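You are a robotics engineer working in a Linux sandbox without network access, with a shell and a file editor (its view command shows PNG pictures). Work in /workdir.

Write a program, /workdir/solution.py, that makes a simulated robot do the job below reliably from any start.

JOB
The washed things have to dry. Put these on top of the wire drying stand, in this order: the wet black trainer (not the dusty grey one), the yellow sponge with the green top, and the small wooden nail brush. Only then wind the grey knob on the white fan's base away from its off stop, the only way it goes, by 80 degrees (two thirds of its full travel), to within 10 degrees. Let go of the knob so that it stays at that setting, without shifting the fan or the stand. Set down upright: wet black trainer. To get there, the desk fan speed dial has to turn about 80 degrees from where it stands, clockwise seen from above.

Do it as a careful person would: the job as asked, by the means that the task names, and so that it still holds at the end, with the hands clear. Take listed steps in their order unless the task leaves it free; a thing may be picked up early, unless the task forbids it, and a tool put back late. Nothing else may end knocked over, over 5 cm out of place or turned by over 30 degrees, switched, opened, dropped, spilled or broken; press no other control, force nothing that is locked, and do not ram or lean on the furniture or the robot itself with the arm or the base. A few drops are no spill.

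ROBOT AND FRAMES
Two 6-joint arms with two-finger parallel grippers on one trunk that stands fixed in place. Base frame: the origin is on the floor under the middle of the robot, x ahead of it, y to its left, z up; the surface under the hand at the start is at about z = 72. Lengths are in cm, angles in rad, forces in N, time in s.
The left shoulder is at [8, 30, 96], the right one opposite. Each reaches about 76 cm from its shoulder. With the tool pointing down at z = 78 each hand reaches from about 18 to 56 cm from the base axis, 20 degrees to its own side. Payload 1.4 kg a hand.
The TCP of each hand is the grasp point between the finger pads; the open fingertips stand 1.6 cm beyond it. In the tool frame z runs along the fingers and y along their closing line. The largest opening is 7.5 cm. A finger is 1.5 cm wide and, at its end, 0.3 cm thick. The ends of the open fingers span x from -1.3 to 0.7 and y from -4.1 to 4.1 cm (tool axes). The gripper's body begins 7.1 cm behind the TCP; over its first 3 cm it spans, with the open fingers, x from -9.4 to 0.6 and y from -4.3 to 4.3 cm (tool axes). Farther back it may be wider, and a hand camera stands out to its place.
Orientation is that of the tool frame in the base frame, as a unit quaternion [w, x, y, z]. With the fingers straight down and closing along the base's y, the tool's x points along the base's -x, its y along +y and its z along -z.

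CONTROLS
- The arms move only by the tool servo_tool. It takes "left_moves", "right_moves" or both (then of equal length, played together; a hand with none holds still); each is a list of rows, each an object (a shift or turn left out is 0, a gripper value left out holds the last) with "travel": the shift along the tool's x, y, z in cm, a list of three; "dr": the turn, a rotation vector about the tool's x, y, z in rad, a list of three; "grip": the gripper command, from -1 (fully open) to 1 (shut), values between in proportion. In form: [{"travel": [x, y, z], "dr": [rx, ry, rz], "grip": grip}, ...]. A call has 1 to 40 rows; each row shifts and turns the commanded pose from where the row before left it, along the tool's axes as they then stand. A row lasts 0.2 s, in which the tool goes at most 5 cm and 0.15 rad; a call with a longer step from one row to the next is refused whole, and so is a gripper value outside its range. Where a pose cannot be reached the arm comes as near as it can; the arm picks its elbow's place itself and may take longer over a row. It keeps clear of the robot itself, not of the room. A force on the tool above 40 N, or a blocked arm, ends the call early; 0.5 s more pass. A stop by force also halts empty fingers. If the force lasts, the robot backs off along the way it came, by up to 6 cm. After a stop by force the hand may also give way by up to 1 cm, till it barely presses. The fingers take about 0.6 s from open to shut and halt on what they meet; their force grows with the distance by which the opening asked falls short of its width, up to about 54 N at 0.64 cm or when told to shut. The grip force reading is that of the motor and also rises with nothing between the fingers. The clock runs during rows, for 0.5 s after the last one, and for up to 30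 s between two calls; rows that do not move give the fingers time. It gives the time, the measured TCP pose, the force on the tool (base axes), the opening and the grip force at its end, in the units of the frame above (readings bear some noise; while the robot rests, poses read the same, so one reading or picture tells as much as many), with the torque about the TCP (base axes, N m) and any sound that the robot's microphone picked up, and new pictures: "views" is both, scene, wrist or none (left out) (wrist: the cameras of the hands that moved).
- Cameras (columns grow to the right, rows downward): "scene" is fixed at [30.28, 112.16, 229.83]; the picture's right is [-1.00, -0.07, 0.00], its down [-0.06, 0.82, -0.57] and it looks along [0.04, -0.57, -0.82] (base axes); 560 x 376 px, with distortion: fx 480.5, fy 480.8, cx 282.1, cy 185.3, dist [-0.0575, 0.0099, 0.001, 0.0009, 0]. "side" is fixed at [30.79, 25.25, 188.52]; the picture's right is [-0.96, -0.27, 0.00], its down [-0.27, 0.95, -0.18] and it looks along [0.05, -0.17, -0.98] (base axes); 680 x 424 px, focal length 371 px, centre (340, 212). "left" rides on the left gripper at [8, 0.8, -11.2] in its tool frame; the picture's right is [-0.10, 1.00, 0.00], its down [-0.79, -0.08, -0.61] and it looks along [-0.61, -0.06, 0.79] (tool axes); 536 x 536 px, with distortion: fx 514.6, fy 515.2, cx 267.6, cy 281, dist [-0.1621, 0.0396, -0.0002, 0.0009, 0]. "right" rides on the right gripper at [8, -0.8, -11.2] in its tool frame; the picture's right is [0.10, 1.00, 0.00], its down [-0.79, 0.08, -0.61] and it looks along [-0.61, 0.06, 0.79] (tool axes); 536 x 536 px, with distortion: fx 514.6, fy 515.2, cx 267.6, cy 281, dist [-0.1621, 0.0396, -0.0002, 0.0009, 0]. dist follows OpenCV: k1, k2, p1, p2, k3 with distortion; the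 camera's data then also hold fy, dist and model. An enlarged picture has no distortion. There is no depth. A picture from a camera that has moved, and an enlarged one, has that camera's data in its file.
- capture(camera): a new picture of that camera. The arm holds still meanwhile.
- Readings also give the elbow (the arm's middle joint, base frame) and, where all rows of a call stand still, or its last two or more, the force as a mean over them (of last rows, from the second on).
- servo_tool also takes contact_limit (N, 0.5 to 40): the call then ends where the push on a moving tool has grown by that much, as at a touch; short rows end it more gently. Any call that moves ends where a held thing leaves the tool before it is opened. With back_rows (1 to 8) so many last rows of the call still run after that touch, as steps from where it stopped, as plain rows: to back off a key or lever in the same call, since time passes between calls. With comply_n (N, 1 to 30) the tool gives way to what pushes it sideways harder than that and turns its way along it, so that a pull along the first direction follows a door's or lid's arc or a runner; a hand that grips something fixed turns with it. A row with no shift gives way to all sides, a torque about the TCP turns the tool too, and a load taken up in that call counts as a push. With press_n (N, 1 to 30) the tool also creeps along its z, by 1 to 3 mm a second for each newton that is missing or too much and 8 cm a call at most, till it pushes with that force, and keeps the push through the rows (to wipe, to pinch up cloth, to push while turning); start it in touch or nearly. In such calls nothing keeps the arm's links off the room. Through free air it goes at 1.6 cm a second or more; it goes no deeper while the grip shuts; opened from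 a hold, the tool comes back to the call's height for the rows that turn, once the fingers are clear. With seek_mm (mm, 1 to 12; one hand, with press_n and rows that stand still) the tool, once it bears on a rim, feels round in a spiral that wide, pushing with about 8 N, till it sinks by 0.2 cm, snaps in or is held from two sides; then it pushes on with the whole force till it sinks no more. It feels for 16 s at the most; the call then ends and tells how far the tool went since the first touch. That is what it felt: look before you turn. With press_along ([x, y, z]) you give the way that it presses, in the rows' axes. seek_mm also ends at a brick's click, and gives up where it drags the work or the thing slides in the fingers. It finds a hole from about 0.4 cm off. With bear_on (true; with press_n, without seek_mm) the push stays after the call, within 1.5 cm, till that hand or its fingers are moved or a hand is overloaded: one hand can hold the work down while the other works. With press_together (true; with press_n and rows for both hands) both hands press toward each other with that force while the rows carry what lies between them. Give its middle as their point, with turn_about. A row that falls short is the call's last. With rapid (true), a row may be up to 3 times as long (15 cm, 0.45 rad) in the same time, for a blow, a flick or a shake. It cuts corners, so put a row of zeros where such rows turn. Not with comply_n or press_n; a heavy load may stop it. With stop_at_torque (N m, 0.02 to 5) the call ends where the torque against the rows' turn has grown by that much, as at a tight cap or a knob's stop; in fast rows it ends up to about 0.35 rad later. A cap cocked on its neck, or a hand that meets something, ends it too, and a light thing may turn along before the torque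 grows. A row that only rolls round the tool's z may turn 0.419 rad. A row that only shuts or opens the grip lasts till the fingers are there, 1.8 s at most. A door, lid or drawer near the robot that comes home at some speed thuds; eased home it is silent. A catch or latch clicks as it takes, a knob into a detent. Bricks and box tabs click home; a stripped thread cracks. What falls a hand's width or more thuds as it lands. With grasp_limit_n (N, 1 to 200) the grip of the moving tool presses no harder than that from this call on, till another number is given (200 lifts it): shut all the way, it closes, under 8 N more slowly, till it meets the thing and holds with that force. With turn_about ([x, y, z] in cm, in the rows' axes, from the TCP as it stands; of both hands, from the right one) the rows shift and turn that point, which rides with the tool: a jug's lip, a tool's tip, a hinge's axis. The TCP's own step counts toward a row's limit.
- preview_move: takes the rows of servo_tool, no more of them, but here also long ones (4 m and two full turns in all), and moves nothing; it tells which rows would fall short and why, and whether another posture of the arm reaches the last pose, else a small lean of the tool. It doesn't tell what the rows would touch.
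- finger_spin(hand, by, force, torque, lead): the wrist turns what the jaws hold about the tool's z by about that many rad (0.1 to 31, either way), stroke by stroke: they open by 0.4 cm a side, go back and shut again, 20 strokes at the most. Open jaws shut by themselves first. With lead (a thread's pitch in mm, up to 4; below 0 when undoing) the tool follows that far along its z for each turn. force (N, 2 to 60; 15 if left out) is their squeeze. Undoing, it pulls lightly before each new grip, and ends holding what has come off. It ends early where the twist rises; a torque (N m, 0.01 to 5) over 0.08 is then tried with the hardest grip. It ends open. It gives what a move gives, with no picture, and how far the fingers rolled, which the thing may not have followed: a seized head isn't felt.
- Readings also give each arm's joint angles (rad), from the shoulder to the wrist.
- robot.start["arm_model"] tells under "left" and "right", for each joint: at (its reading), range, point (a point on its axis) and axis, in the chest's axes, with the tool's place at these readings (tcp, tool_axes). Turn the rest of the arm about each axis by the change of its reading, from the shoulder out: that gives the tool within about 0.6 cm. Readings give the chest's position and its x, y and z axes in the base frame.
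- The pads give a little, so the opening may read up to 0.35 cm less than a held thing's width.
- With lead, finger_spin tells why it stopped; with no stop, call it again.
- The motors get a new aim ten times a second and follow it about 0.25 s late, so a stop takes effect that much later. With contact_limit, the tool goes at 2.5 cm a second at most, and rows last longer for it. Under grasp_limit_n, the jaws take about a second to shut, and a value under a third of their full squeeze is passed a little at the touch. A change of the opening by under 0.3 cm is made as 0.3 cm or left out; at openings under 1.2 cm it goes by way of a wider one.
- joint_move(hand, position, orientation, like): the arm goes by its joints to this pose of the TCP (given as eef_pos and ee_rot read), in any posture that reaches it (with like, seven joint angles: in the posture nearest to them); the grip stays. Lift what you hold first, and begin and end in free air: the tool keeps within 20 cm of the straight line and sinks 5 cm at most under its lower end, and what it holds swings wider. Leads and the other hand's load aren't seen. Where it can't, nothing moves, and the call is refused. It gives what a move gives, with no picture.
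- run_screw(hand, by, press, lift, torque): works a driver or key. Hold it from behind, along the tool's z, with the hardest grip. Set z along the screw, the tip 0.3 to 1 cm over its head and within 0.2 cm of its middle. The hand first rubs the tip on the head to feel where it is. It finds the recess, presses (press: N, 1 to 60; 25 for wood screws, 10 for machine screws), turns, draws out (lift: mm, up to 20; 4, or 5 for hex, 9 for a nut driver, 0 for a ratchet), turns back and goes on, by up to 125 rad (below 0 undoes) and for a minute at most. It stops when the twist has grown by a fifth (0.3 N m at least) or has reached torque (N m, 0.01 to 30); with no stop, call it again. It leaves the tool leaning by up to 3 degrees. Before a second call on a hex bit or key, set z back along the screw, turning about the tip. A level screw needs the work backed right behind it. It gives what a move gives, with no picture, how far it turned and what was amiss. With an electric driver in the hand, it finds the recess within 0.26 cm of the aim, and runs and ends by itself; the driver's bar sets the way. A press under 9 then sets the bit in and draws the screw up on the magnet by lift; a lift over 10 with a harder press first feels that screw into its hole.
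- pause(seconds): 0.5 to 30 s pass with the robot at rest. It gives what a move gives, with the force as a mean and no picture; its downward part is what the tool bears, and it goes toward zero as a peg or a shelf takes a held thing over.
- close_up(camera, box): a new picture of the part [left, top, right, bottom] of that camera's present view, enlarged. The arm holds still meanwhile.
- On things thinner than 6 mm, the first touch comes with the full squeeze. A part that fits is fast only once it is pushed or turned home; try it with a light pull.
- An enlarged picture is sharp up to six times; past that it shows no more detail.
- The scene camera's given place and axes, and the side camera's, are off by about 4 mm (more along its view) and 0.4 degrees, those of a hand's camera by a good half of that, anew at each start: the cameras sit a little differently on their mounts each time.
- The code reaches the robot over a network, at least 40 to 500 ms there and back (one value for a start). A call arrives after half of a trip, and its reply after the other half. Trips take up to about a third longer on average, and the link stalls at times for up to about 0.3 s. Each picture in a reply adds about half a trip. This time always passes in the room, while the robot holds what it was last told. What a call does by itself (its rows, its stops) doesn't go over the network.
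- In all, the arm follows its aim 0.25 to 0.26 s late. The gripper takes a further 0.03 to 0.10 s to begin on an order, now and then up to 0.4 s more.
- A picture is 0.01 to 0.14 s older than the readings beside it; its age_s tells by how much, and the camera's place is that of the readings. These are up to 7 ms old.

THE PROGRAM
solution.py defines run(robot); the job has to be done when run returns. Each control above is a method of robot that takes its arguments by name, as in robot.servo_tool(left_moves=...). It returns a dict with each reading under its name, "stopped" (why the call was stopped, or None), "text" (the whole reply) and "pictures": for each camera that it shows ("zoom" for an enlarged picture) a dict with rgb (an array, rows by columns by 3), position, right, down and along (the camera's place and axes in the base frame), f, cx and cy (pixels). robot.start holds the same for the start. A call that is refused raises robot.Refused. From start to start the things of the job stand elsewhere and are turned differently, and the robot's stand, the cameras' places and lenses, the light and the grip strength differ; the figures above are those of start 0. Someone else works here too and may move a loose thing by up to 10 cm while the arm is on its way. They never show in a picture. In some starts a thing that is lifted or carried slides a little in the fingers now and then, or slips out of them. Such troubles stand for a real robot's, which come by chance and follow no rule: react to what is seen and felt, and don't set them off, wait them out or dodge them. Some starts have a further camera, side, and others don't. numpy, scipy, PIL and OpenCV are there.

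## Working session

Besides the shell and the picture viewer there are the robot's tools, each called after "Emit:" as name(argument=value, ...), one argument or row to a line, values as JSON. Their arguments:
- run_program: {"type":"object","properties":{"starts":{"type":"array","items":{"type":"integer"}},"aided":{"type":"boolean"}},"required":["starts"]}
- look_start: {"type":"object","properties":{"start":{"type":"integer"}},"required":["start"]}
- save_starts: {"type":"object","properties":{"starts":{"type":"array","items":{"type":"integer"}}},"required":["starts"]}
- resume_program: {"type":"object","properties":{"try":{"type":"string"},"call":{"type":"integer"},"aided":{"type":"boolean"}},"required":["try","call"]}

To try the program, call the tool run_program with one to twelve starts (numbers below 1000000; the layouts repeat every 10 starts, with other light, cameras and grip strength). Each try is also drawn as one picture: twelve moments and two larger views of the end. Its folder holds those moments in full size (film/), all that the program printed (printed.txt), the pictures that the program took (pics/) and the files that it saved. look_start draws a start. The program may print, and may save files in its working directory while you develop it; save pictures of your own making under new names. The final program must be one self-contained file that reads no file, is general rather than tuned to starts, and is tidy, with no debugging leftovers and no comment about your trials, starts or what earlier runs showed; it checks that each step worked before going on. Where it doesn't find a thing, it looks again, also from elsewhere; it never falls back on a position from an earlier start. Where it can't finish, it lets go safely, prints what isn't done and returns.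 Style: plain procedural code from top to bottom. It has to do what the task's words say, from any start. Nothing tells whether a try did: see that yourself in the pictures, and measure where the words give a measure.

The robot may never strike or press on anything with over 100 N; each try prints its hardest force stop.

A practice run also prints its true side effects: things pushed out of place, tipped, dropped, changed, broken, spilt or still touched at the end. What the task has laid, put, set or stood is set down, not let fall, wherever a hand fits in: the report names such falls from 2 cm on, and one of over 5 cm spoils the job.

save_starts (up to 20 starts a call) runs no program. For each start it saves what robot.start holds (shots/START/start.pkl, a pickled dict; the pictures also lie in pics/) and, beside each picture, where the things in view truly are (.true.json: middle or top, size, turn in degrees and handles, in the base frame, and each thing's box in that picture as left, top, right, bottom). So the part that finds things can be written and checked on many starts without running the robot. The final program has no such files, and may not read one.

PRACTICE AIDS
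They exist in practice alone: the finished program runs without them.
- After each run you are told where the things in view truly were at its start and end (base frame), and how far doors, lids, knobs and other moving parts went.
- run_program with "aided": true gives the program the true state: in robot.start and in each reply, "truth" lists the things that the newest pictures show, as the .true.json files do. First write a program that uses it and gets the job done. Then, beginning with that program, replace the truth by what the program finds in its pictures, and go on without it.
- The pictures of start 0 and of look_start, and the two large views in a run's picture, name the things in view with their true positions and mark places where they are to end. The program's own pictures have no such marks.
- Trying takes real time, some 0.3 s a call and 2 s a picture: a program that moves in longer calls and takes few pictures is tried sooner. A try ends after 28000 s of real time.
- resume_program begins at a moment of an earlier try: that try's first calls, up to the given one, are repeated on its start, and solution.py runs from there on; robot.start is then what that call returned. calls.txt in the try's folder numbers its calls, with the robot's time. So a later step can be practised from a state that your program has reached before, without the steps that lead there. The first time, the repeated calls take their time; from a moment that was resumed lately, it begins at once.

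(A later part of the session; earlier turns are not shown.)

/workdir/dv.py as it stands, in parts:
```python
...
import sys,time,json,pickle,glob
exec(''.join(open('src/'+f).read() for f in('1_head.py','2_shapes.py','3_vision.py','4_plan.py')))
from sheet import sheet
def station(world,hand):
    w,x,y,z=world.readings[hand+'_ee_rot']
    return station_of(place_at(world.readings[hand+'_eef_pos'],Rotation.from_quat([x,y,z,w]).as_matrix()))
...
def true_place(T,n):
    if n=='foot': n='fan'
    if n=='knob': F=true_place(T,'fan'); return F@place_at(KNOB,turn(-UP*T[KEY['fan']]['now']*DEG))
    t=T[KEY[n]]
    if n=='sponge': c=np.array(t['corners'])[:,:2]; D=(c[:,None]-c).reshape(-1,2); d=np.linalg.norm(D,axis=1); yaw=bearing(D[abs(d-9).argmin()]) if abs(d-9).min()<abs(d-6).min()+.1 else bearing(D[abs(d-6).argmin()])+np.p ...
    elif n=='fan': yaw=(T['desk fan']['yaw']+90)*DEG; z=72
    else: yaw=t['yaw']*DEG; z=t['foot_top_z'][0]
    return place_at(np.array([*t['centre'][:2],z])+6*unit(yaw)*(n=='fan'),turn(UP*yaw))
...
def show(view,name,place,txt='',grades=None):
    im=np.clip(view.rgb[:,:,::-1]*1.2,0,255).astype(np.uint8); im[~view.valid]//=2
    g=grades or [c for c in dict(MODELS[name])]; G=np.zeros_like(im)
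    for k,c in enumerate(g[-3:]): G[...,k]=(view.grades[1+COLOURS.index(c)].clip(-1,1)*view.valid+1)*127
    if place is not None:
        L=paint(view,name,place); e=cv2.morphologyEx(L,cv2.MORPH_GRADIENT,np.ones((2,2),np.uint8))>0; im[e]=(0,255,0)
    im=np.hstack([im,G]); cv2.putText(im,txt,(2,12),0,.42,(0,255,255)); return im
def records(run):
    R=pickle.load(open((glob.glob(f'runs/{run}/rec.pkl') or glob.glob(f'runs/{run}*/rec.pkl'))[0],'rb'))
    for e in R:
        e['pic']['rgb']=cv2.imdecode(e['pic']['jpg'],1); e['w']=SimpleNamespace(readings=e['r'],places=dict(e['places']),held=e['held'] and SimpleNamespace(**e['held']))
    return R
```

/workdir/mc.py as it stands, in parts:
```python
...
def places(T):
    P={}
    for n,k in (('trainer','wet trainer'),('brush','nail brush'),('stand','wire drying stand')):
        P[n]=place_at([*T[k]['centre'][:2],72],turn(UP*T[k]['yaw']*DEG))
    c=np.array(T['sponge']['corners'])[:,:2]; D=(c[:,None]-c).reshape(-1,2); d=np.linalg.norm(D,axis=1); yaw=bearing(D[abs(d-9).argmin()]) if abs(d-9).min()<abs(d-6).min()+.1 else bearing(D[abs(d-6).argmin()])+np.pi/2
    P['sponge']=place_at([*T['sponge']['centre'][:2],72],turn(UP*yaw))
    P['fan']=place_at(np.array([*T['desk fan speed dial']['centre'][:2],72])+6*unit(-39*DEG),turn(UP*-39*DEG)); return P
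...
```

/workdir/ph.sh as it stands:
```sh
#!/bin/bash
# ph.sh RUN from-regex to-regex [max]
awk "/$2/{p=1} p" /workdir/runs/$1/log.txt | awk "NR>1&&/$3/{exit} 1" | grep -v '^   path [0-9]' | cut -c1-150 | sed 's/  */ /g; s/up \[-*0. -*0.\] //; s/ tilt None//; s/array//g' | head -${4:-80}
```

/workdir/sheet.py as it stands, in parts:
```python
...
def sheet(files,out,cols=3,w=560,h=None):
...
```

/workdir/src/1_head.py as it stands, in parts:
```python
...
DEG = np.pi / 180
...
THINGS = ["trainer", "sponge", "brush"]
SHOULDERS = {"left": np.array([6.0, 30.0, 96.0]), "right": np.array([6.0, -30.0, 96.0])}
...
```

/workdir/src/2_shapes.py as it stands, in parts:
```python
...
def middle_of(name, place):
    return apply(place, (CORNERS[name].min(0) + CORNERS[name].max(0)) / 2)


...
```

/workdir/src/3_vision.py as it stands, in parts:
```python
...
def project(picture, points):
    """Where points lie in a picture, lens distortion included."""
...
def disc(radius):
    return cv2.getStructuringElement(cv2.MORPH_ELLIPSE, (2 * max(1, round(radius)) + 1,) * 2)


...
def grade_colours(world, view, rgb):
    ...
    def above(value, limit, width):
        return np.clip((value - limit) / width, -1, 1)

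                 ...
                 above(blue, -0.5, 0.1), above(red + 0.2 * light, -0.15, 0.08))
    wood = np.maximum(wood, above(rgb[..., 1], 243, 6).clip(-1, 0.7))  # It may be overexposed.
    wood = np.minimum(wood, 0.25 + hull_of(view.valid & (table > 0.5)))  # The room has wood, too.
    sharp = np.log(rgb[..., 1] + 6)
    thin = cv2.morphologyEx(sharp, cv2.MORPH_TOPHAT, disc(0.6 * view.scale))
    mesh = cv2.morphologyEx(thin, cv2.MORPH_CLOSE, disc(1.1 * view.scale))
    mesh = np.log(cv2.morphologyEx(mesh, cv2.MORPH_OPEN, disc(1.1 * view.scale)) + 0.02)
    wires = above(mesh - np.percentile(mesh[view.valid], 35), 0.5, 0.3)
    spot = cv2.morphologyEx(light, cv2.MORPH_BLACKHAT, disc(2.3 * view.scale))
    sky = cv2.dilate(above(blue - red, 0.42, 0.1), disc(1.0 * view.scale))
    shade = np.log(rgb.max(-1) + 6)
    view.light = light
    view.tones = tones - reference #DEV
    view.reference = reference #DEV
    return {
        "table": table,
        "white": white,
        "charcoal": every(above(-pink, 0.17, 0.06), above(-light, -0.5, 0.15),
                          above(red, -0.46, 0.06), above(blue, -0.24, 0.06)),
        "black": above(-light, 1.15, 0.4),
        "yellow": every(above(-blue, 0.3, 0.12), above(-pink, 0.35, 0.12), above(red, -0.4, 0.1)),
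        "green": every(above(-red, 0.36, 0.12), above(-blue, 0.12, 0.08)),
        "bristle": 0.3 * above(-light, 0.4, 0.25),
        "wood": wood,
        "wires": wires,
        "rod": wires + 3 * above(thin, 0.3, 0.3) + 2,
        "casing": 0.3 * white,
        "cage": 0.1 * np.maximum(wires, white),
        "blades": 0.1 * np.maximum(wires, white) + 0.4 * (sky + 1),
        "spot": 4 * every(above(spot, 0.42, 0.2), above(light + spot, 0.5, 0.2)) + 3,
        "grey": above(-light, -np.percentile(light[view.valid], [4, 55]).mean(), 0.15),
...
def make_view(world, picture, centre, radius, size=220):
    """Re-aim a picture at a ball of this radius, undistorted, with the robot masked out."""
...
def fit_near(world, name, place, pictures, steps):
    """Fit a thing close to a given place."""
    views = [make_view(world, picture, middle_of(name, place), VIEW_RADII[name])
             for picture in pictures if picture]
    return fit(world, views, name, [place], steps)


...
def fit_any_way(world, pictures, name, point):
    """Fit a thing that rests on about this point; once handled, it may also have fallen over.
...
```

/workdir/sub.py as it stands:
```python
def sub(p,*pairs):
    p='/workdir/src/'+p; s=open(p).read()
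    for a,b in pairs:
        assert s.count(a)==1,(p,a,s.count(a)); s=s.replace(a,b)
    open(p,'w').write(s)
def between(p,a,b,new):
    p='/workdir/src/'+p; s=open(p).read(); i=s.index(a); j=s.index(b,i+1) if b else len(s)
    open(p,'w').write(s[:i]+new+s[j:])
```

```bash
cd /workdir && ./ph.sh 046_start135 'RIGHTING' '== plan trainer \(' 50; echo; ./ph.sh 044_start137 'RIGHTING' 'zzz' 300 | grep -E "plan|search|truth|grip|PRESS" | head -70
```

```text
== plan trainer RIGHTING ('left', '44.5 29.2 79.6 -6.3 0.0 14.0', '3.9', '->', '44.0 50.0 77.8 -20.0 70.0 14.0', '4.8')
 117.4 l n1 grip -1.00 21.2 32.9 100.3 10.2 0.2 15.4 w 7.49 F [2 0 1] 
 120.6 l n10 42.6 29.5 87.9 -5.9 -0.0 13.3 w 7.49 F [-8 0 -1] 
 fit toe #6 q 0.61 up [ 6. 56.] moved 0.5 err [-0.2 -5.2 7.9 4.7] tilt 99
 122.7 l n4 44.8 29.1 85.7 -6.5 -0.1 13.8 w 7.49 F [-6 0 -1] 
 123.5 l n1 45.4 29.1 85.4 -6.6 0.1 15.0 w 7.49 F [-2 1 1] 
 fit toe #7 q 0.63 up [ 6. 56.] moved 2.3 err [ 1.6 -4.8 9.3 4.7] tilt 99
 124.9 l n1 grip -0.97 45.4 29.1 85.4 -6.6 0.1 15.0 w 7.49 F [-1 0 1] 
 126.8 l n6 47.0 29.5 84.1 -6.2 0.1 14.4 w 7.49 F [0 0 2] 
 aside -0.16
 129.1 l n5 46.9 29.5 80.1 -6.3 0.1 14.3 w 7.49 F [ 0 -1 2] 
 target 46.8 29.7 80.2 -6.3 0.0 14.0
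 131.0 l n1 grip 1.00 46.9 29.5 80.1 -6.2 0.2 14.3 w 5.54 F [-1 -1 2] 
 truth wet trainer [52.7, 30.8, 75.6] 169.0 99 
 131.9 l n1 grip 1.00 47.0 29.6 80.1 -6.2 0.3 14.2 w 5.46 F [-2 -1 3] 
 truth wet trainer [50.7, 31.0, 78.1] 170.0 102 
 134.3 l n6 45.3 29.8 83.3 -6.1 -0.3 10.1 w 5.3 F [ 0 0 -5] 
 truth wet trainer [52.2, 30.9, 80.4] 170.0 102 
 135.7 l n3 46.6 29.7 85.3 -6.6 -0.2 13.3 w 5.3 F [ 6 0 -4] 
 truth wet trainer [49.4, 56.3, 83.7] -161.0 40 
 140.4 l n17 45.2 49.4 84.9 -18.4 68.0 17.5 w 4.99 F [1 0 1] 
 truth wet trainer [47.9, 57.1, 84.0] -158.0 38 
 141.6 l n2 43.9 50.0 85.1 -20.1 69.9 13.6 w 4.99 F [ 2 0 -3] 
 fit stand #9 q 0.85 moved 0.3 err [-0.2 0.1 0. -0.1] tilt 0
 truth wet trainer [48.2, 57.5, 80.4] -157.0 37 
 147.2 l n20 PRESS 44.2 50.3 80.9 -12.3 71.6 20.9 w 4.99 F [-1 -2 1] 
 truth wet trainer [48.2, 57.7, 80.2] -157.0 36 
 149.5 l n8 PRESS 44.3 50.4 80.6 -9.2 72.2 23.4 w 4.99 F [-3 -1 3] 
 150.4 l n1 44.3 50.5 80.6 -8.7 72.2 23.9 w 4.99 F [ 0 0 -6] 
 truth wet trainer [48.3, 57.7, 80.3] -157.0 36 
 151.3 l n1 44.4 50.4 80.7 -10.0 72.1 22.5 w 4.99 F [ 1 1 -6] 
 truth wet trainer [48.3, 57.7, 80.4] -157.0 36 
 152.3 l n1 44.3 50.5 81.0 -12.5 71.6 20.2 w 4.99 F [ 2 0 -6] 
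 truth wet trainer [44.4, 60.4, 76.1] -143.0 92 
 153.4 l n1 grip -0.97 44.3 50.5 81.1 -13.9 71.7 18.9 w 7.41 F [ 2 0 -4] 
 truth wet trainer [44.0, 60.7, 75.6] -144.0 99 
 155.3 l n6 43.6 46.8 83.0 -12.0 72.5 21.0 w 7.41 F [ 1 2 -3] 
 156.2 l n1 grip -0.97 43.6 46.8 83.0 -12.0 72.5 21.0 w 7.41 F [ 2 1 -3] 
 158.3 l n7 40.6 43.0 83.7 -13.5 71.9 19.7 w 7.41 F [ 2 2 -4] 
 162.0 l n13 20.9 32.7 100.0 10.7 0.1 14.8 w 7.41 F [ 1 -2 -2] 
 search trainer #11 q 0.28 (([ 69.6, -29.7, 77. ]), ([-0.5, -0.9, -0.2])) err [ 25.6 -90.4 7.8 -65.5] tilt 99
 172.6 l n1 grip -1.00 21.0 32.7 100.0 10.7 0.1 14.9 w 7.41 F [ 0 -1 -1] 
 175.3 l n8 34.2 42.8 101.6 23.7 -0.3 15.3 w 7.41 F [-4 -2 -2] 
 search trainer #12 q 0.72 (([46.2, 55.1, 76.9]), ([-0.6, 0.8, -0.2])) err [ 2.2 -5.6 7.7 1.6] tilt 99
 180.8 l n7 21.4 33.1 100.3 10.7 -0.3 15.7 w 7.41 F [1 2 3] 
 fit trainer #14 q 0.00 up [-18. 54.] moved 9.4 err [ 7.1 -5.4 7.7 -17.7] tilt 99
== plan trainer RIGHTING ('left', '38.2 52.4 79.6 37.6 0.0 14.0', '4.1', '->', '44.0 50.0 77.8 -20.0 70.0 14.0', '6.5')
 184.7 l n1 grip -1.00 21.4 33.1 100.3 10.7 -0.3 15.7 w 7.41 F [2 1 2] 
 187.8 l n10 36.7 51.3 87.8 36.8 0.6 13.1 w 7.41 F [-6 -5 -1] 
 fit toe #15 q 0.62 up [-34. 45.] moved 2.3 err [ 3.4 -4.2 9. 1.6] tilt 99

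== plan brush RIGHTING ('right', '37.2 4.3 75.1 22.5 0.0 42.0', '1.4', '->', '49.0 -20.0 74.5 0.0 70.0 42.0', '1.7')
 237.9 r n1 grip -1.00 21.0 -33.0 100.1 -9.7 0.2 15.0 w 7.45 F [-1 1 -1] 
 247.3 r n1 grip -0.57 37.2 5.1 81.0 22.1 0.3 42.1 w 5.85 F [-3 -2 2] 
 truth nail brush [39.9, 5.3, 73.8] 21.0 90 
 254.2 r n1 grip 1.00 37.5 5.0 75.9 19.8 -0.0 42.6 w 3.35 F [0 1 1] 
 truth nail brush [38.9, 4.3, 76.9] 20.0 91 
 truth nail brush [39.5, 5.2, 78.6] 21.0 90 
 truth nail brush [51.4, -17.5, 79.0] 10.0 18 
 truth nail brush [51.5, -18.0, 78.5] 9.0 19 
 truth nail brush [51.8, -18.1, 74.2] 10.0 18 
 271.2 r n20 PRESS 49.4 -19.9 74.9 5.8 70.6 48.0 w 3.35 F [-3 -1 9] 
 truth nail brush [51.8, -18.0, 74.3] 10.0 18 
 273.4 r n8 PRESS 49.4 -19.9 74.9 7.0 71.0 48.7 w 3.35 F [-4 0 8] 
 truth nail brush [51.8, -18.1, 74.3] 10.0 18 
 truth nail brush [51.6, -18.1, 74.3] 10.0 18 
 truth nail brush [51.5, -18.2, 74.3] 9.0 18 
 truth nail brush [50.4, -12.8, 73.7] 13.0 180 
 277.7 r n1 grip -0.28 49.4 -20.0 75.8 2.8 70.7 44.9 w 4.76 F [0 0 0] 
 280.3 r n1 grip -0.28 49.2 -24.1 76.5 -1.3 70.5 41.3 w 4.76 F [ 0 2 -4] 
 search brush #11 q 0.39 (([61. , 0.4, 88.1]), ([ 0., -0., -1.])) err [10.6 13.2 16.1 22. ] tilt 180
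 299.6 r n1 grip -1.00 20.8 -33.1 100.0 -9.5 -0.0 14.9 w 7.45 F [ 0 -1 -2] 
 search brush #12 q 0.55 (([ 49.9, -13.1, 72. ]), ([0., 0., 1.])) err [-0.5 -0.3 0. 0.3] tilt 180
== plan brush ('right', '48.6 -13.9 75.1 13.3 28.0 28.0', '-0.4', '->', '49.5 -2.5 87.1 -35.7 14.0 28.0', '10.0')
 314.6 r n1 grip -1.00 21.7 -33.1 100.0 -9.9 -0.1 15.9 w 7.45 F [2 1 2] 
 323.3 r n1 grip -0.65 50.0 -15.1 79.8 10.1 27.7 28.2 w 6.24 F [-4 -1 1] 
 truth nail brush [50.3, -11.9, 73.8] 12.0 177 
 330.1 r n1 grip 1.00 50.5 -12.4 75.5 13.4 28.2 28.9 w 3.86 F [-2 -1 3] 
 truth nail brush [49.9, -12.6, 73.7] 13.0 180 
 333.7 r n1 grip 1.00 49.8 -14.9 78.3 11.7 27.7 25.9 w 0.0 F [-2 0 0] 
 334.9 r n1 grip -0.65 49.8 -14.9 78.3 11.7 27.7 25.9 w 6.12 F [-1 0 0] 
 337.5 r n1 grip -0.65 49.9 -16.9 81.4 10.9 27.5 24.7 w 6.12 F [ 0 1 -2] 
 search brush #16 q 0.43 (([61. , 0.4, 88.1]), ([ 0., -0., -1.])) err [11.1 13. 16.1 22. ] tilt 180
 352.0 l n1 grip -1.00 21.0 33.1 100.3 10.1 -0.5 15.8 w 7.49 F [1 0 1] 
 search brush #17 q 0.46 (([ 50.1, -14.2, 72. ]), ([0., 0., 1.])) err [ 0.2 -1.6 0. -2.9] tilt 180
 360.2 l n1 grip -1.00 37.4 -0.7 97.3 -43.8 0.3 15.6 w 7.49 F [-4 4 -2] 
 search brush #18 q 0.00 (([ 53.5, -17.6, 73.8]), ([0.4, 0.9, 0. ])) err [ 3.6 -5. 1.8 -34.1] tilt 180
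 369.8 r n1 grip -1.00 20.8 -33.3 100.1 -9.9 0.4 15.0 w 7.49 F [-1 1 -3] 
 search brush #19 q 0.64 (([ 48.6, -10.9, 73.8]), ([ 0.2, -1. , 0. ])) err [-1.3 1.7 1.8 -3.3] tilt 180
== plan brush RIGHTING ('left', '45.9 -13.1 75.3 -5.3 15.0 49.0', '-10.2', '->', '54.0 40.0 74.2 20.0 -70.0 49.0', '-12.5')
 384.8 l n1 grip -1.00 21.4 33.3 100.0 9.9 -0.3 15.4 w 7.49 F [ 1 -1 0] 
 391.5 l n1 grip -1.00 39.4 -15.0 84.1 -5.3 13.6 48.8 w 7.49 F [-3 8 1] 
 394.1 l n1 grip -1.00 39.2 -16.1 88.3 -5.6 13.9 48.8 w 7.49 F [-1 5 0] 
 search brush #22 q 0.46 (([60.9, 0.3, 88.1]), ([ 0., -0., -1.])) err [11. 12.9 16.1 20.8] tilt 180
 413.9 l n1 grip -1.00 20.9 33.0 99.6 10.2 -0.2 15.4 w 7.49 F [ 0 -1 -2] 
 search brush #23 q -0.03 (([ 54.6, -13.2, 75.3]), ([ 0., -0., -1.])) err [ 4.7 -0.6 3.3 21.7] tilt 180
 421.2 l n1 grip -1.00 35.0 1.2 97.4 -44.4 0.1 15.5 w 7.49 F [-3 4 -2] 
 search brush #24 q -0.04 (([ 55.4, -14.8, 73.8]), ([-0.5, 0.9, 0. ])) err [ 5.5 -2.2 1.8 17.6] tilt 180
 430.8 r n1 grip -1.00 21.2 -33.1 100.2 -10.2 -0.3 14.7 w 7.49 F [1 0 1] 
 search brush #25 q -0.08 (([ 48.4, -15.7, 72. ]), ([0., 0., 1.])) err [ -1.5 -3.1 0. -70.5] tilt 180
 436.0 r n1 grip -1.00 20.6 -18.7 99.4 37.1 0.2 0.2 w 7.49 F [-2 -1 -2] 
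 search brush #26 q 0.60 (([ 48.8, -11. , 73.8]), ([ 0.2, -1. , 0. ])) err [-1.1 1.6 1.8 -3.2] tilt 180
== plan brush RIGHTING ('left', '46.2 -13.2 75.3 -5.2 15.0 49.0', '-11.9', '->', '54.0 40.0 74.2 20.0 -70.0 49.0', '-14.2')
 450.2 l n1 grip -1.00 21.4 33.2 99.8 9.8 0.4 15.1 w 7.49 F [2 0 0] 
 456.8 l n1 grip -1.00 39.7 -15.0 84.2 -5.2 14.0 48.7 w 7.49 F [-2 8 0] 
 459.4 l n1 grip -1.00 39.7 -16.1 88.4 -5.5 13.9 48.6 w 7.49 F [-3 8 -1] 
 467.0 l n1 grip -1.00 20.5 33.0 99.8 10.3 -0.6 15.6 w 7.49 F [ 0 -2 -1] 
 search brush #28 q 0.78 (([ 51.1, -15.6, 75.3]), ([-0., 0., -1.])) err [ 1.2 -3. 3.3 -2.4] tilt 180
== plan brush RIGHTING ('right', '49.6 -16.0 75.0 10.6 15.0 28.0', '1.6', '->', '49.0 -20.0 74.9 -20.0 70.0 28.0', '4.1')
 481.4 r n1 grip -1.00 21.2 -33.0 100.1 -10.8 -0.0 14.5 w 7.49 F [1 1 0] 
 486.7 r n1 grip -1.00 46.9 -18.6 83.4 10.0 14.9 28.0 w 7.49 F [-4 -1 2] 
 489.3 r n1 grip -1.00 46.9 -19.5 86.7 10.1 14.9 26.8 w 7.49 F [ 0 1 -1] 
 search brush #31 q 0.42 (([60.9, 0.4, 88.1]), ([ 0., -0., -1.])) err [11. 13. 16.1 21.7] tilt 180
 503.4 l n1 grip -1.00 21.5 32.9 100.3 9.3 1.0 14.7 w 7.49 F [2 0 2] 
 search brush #32 q 0.50 (([ 50.9, -16.7, 73.8]), ([-0.3, 1. , 0. ])) err [ 1. -4.1 1.8 3.1] tilt 180
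== plan brush RIGHTING ('right', '49.0 -15.6 75.3 16.1 15.0 35.0', '1.1', '->', '49.0 -20.0 74.7 0.0 70.0 35.0', '3.6')
 518.7 r n1 grip -1.00 20.9 -33.1 100.0 -9.9 0.7 15.2 w 7.49 F [2 1 0] 
 526.7 r n1 grip -1.00 48.6 -15.8 80.4 12.8 14.9 35.4 w 7.49 F [-3 -1 2] 
 529.3 r n1 grip -1.00 48.7 -16.8 83.7 12.1 14.8 34.3 w 7.49 F [ 0 0 -2] 
 search brush #36 q 0.44 (([61. , 0.4, 88.1]), ([ 0., -0., -1.])) err [11.1 13. 16.1 22.1] tilt 180
 543.7 l n1 grip -1.00 21.5 33.1 100.1 9.2 0.5 14.7 w 7.49 F [-1 0 -1] 
```

```bash
cd /workdir && cat > t30.py <<'EOF'
exec(open('dv.py').read())
ims=[]; C={}
for a in sys.argv[1:]:
    run,i=a.split(':'); R=C.get(run) or records(run); C[run]=R; e=R[int(i)]; p=e['pic']; w=e['w']; w.handled=set(THINGS)
    c=np.array(e['T']['nail brush']['centre']); v=make_view(w,p,c,9)
    if v is None: continue
    if 'zoom' in e['key']: print(a,{k:np.round(p[k],2) for k in('f','cx','cy','along')},p['rgb'].shape)
    ims.append(show(v,'brush',None,a+' '+e['camera']+' '+str(e['T']['nail brush']['tilt']),['table','white','wood']))
sheet(ims,'v/a.png',4,440,220)
EOF
python3 t30.py 044_start137:10 044_start137:11 044_start137:12 044_start137:17 044_start137:19 044_start137:27 044_start137:28 041_start122:22 041_start122:23 041_start122:24 041_start122:29 041_start122:30 043_start137:21 043_start137:22 043_start137:28 043_start137:29
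```

```text
041_start122:29 {'f': np.float64(1778.5), 'cx': np.float64(573.4), 'cy': np.float64(27.4), 'along': array([-0.64, -0.26, -0.72])} (375, 560, 3)
041_start122:30 {'f': np.float64(2684.4), 'cx': np.float64(694.9), 'cy': np.float64(285.7), 'along': array([-0.11, -0.16, -0.98])} (424, 680, 3)
043_start137:28 {'f': np.float64(1649.6), 'cx': np.float64(395.9), 'cy': np.float64(56.0), 'along': array([-0.67, -0.37, -0.64])} (375, 560, 3)
043_start137:29 {'f': np.float64(2166.4), 'cx': np.float64(542.7), 'cy': np.float64(219.4), 'along': array([-0.04, -0.26, -0.97])} (424, 680, 3)
```

View /workdir/v/a.png

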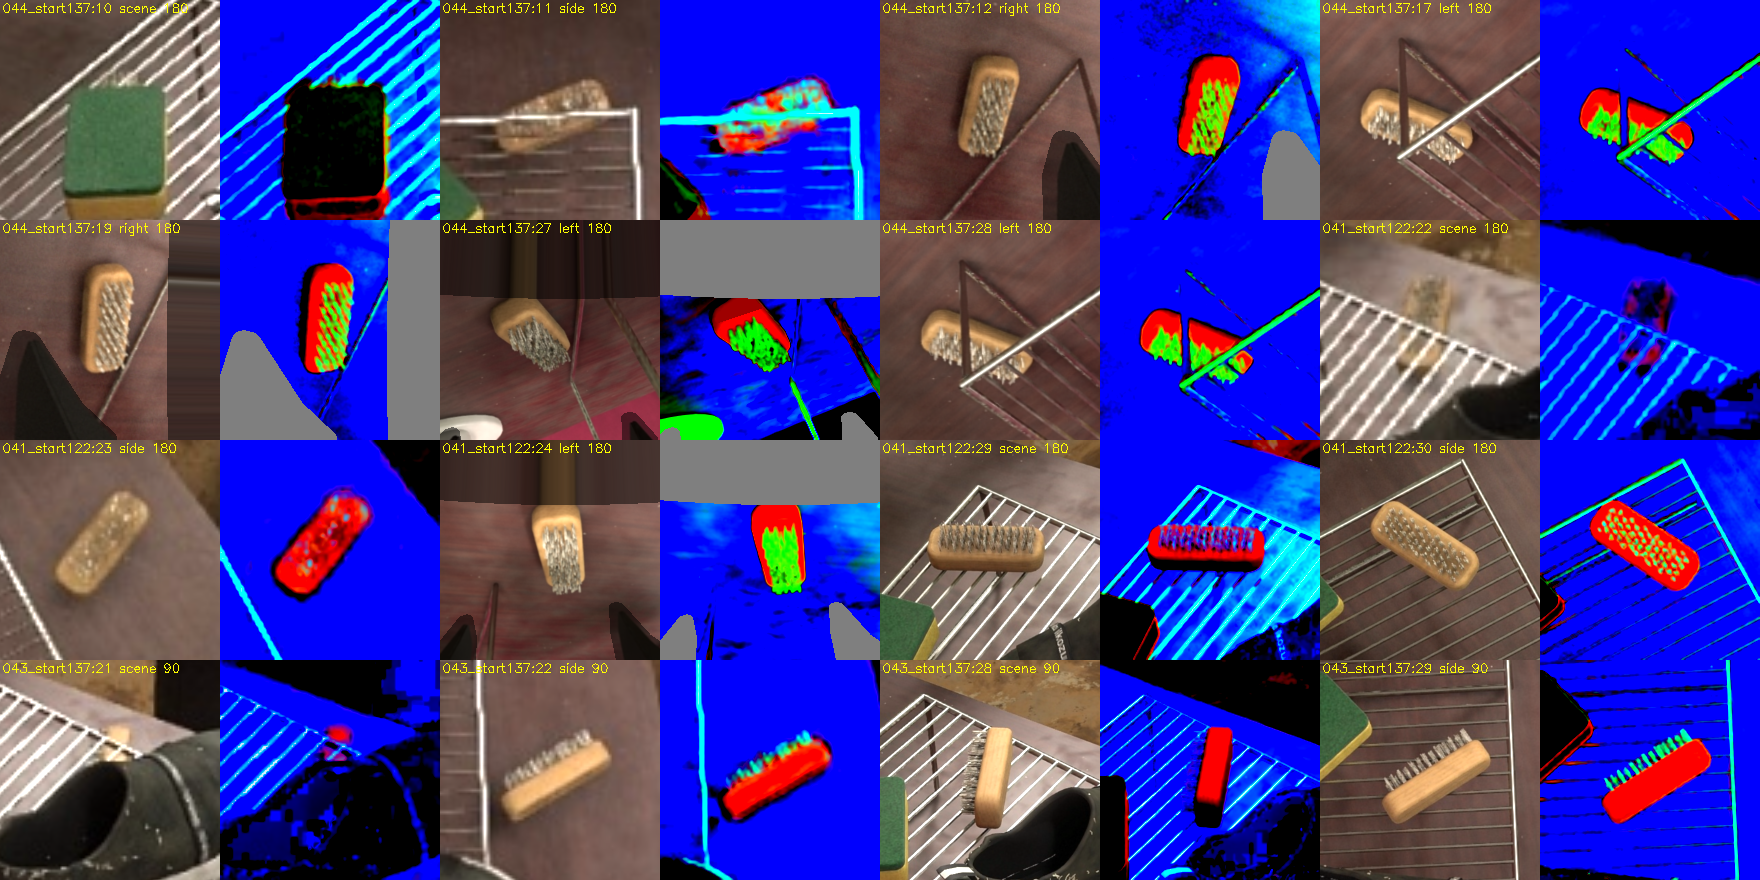

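```bash
cd /workdir && python3 - <<'EOF'
from sub import *
sub('3_vision.py',('''    spot = cv2.morphologyEx(light''','''    rough = cv2.GaussianBlur(abs(sharp - cv2.GaussianBlur(sharp, (0, 0), 1.2)), (0, 0), 0.2 * view.scale)
    rough = cv2.morphologyEx(rough, cv2.MORPH_OPEN, disc(0.6 * view.scale))
    view.rough = rough #DEV
    spot = cv2.morphologyEx(light'''),('''        "bristle": 0.3 * above(-light, 0.4, 0.25),''','''        "bristle": np.maximum(0.3 * above(-light, 0.4, 0.25), above(rough, 0.035, 0.025)),'''))
EOF
cat > t31.py <<'EOF'
exec(open('dv.py').read())
np.set_printoptions(suppress=True,precision=1)
ims=[]; C={}
for a in sys.argv[1:]:
    run,i=a.split(':'); R=C.get(run) or records(run); C[run]=R; e=R[int(i)]; p=e['pic']; w=e['w']; w.handled=set(THINGS); w.places.pop('brush',0)
    t=e['T']['nail brush']; c=np.array(t['centre']); foot=np.array([*c[:2],72 if c[2]<80 else 84.8]); v=make_view(w,p,c,14)
    P,q=fit_any_way(w,[p],'brush',foot); roll=np.arccos(P[2,2].clip(-1,1))/DEG
    ims.append(show(v,'brush',P,'%s %s %d>%d %.2f'%(a[4:],e['camera'][:2],t['tilt'],roll,q),['table','bristle','wood']))
sheet(ims,'v/a.png',4,440,220)
EOF
python3 t31.py 044_start137:12 044_start137:17 044_start137:19 044_start137:27 044_start137:28  041_start122:24 041_start122:29 041_start122:30 043_start137:23 043_start137:28 043_start137:29 043_start130:23 042_start71:19 042_start71:23 042_start71:24 042_start71:25 042_start122:20 042_start122:24 042_start122:25 042_start122:26
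```

```text
(no output)
```

View /workdir/v/a.png

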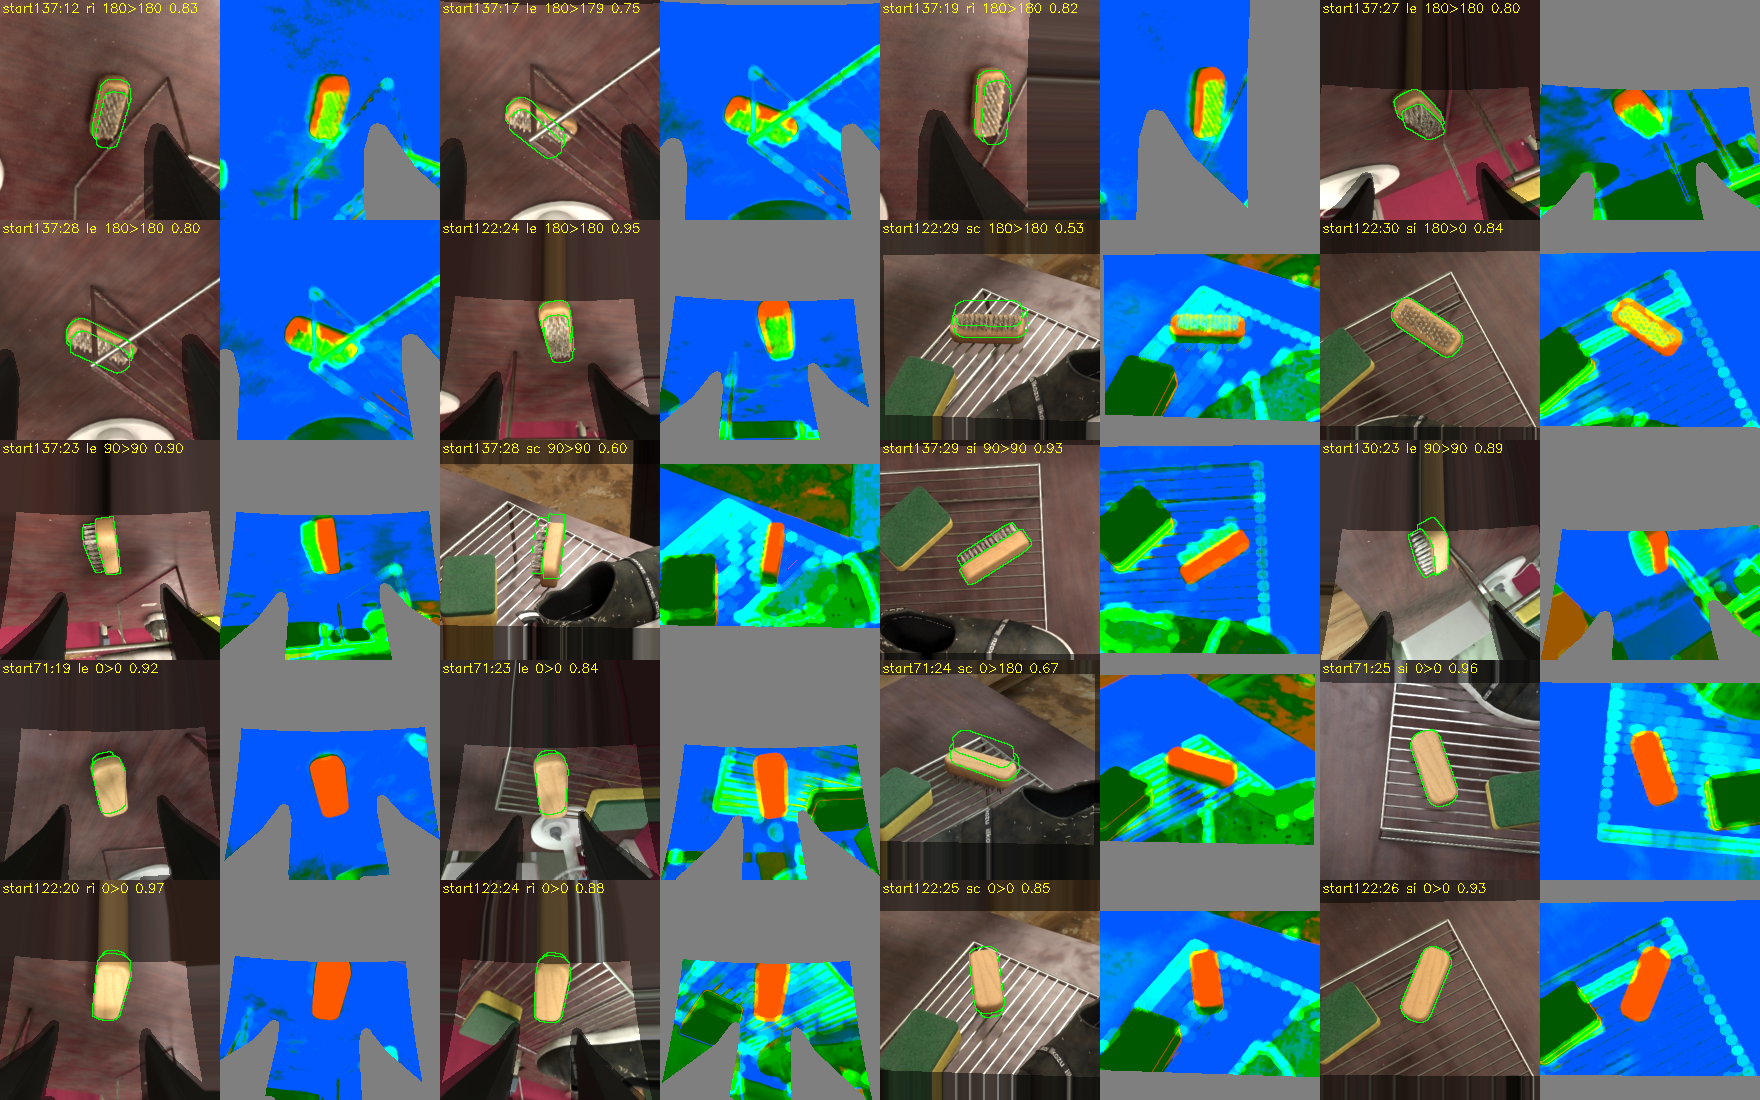

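```bash
cd /workdir && python3 - <<'EOF'
from sub import *
sub('3_vision.py',('''    rough = cv2.morphologyEx(rough, cv2.MORPH_OPEN, disc(0.6 * view.scale))
    view.rough = rough #DEV
''','''    rough = cv2.dilate(cv2.erode(rough, disc(0.7 * view.scale)), disc(0.3 * view.scale))
'''),('''above(rough, 0.035, 0.025)),''','''0.7 * above(rough, 0.03, 0.02)),'''))
EOF
cat > t32.py <<'EOF'
exec(open('dv.py').read())
np.set_printoptions(suppress=True,precision=2)
import re
g_new=grade_colours
def g_old(w,v,rgb):
    g=g_new(w,v,rgb); g['bristle']=0.3*np.clip((-v.light-.4)/.25,-1,1); return g
D={}; wrong=0; n=0
for run in sorted(glob.glob('runs/041*')+glob.glob('runs/038*')):
    R=records(run[5:])
    for i,e in enumerate(R):
        w=e['w']; t=e['T'].get('nail brush')
        if 'brush' not in w.places or not t or t['tilt']>5 or (e['key']!='zoom' and e['camera'] not in SHOULDERS): continue
        P=w.places['brush']; Q=true_place(e['T'],'brush')
        if np.linalg.norm((P-Q)[:3,3])>3: continue
        px=project(e['pic'],middle_of('brush',Q)); H,W=e['pic']['rgb'].shape[:2]
        hand=e['camera'] in SHOULDERS
        if hand:
            if np.linalg.norm(station(w,e['camera'])[:3]-Q[:3,3])>16: continue
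        elif abs(px-[W/2,H/2]).max()>40: continue
        out=[]
        for g in (g_old,g_new):
            grade_colours=g; out.append(fit_near(w,'brush',P,[e['pic']],(1,1,.6,0,0,.1) if hand else (1.5,1.5,0,0,0,.15)))
        k=('hand' if hand else e['camera'],Q[2,3]>80)
        w.handled=set(THINGS); roll=0
        if hand:
            A,q=fit_any_way(w,[e['pic']],'brush',Q[:3,3]); roll=A[2,2]<.8
        D.setdefault(k,[]).append([np.linalg.norm((out[0][0]-out[1][0])[:3,3]),out[0][1],out[1][1],*[np.linalg.norm((o[0]-Q)[:3,3]) for o in out],roll])
for k,v in D.items(): v=np.array(v); print(k,len(v),'mean',v.mean(0),'maxdiff %.2f'%v[:,0].max(),'minq',v[:,1:3].min(0))
EOF
export OMP_NUM_THREADS=1 OPENBLAS_NUM_THREADS=1; timeout 500 python3 t32.py & python3 t31.py 044_start137:12 044_start137:17 044_start137:19 044_start137:27 044_start137:28 044_start137:26 044_start137:32 041_start122:24 043_start137:23 043_start130:23 043_start130:27 043_start134:23; wait
```

```text
('hand', np.False_) 45 mean [0.02 0.77 0.77 1.25 1.25 0.09] maxdiff 0.23 minq [0. 0.]
('hand', np.True_) 20 mean [0.02 0.63 0.63 0.75 0.74 0.2 ] maxdiff 0.20 minq [0. 0.]
('scene', np.True_) 36 mean [0.11 0.69 0.7  0.89 0.83 0.  ] maxdiff 0.62 minq [0.34 0.36]
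('side', np.True_) 34 mean [0.01 0.92 0.92 0.36 0.36 0.  ] maxdiff 0.05 minq [0.81 0.8 ]
('scene', np.False_) 1 mean [0.  0.  0.  0.3 0.3 0. ] maxdiff 0.00 minq [0. 0.]
```

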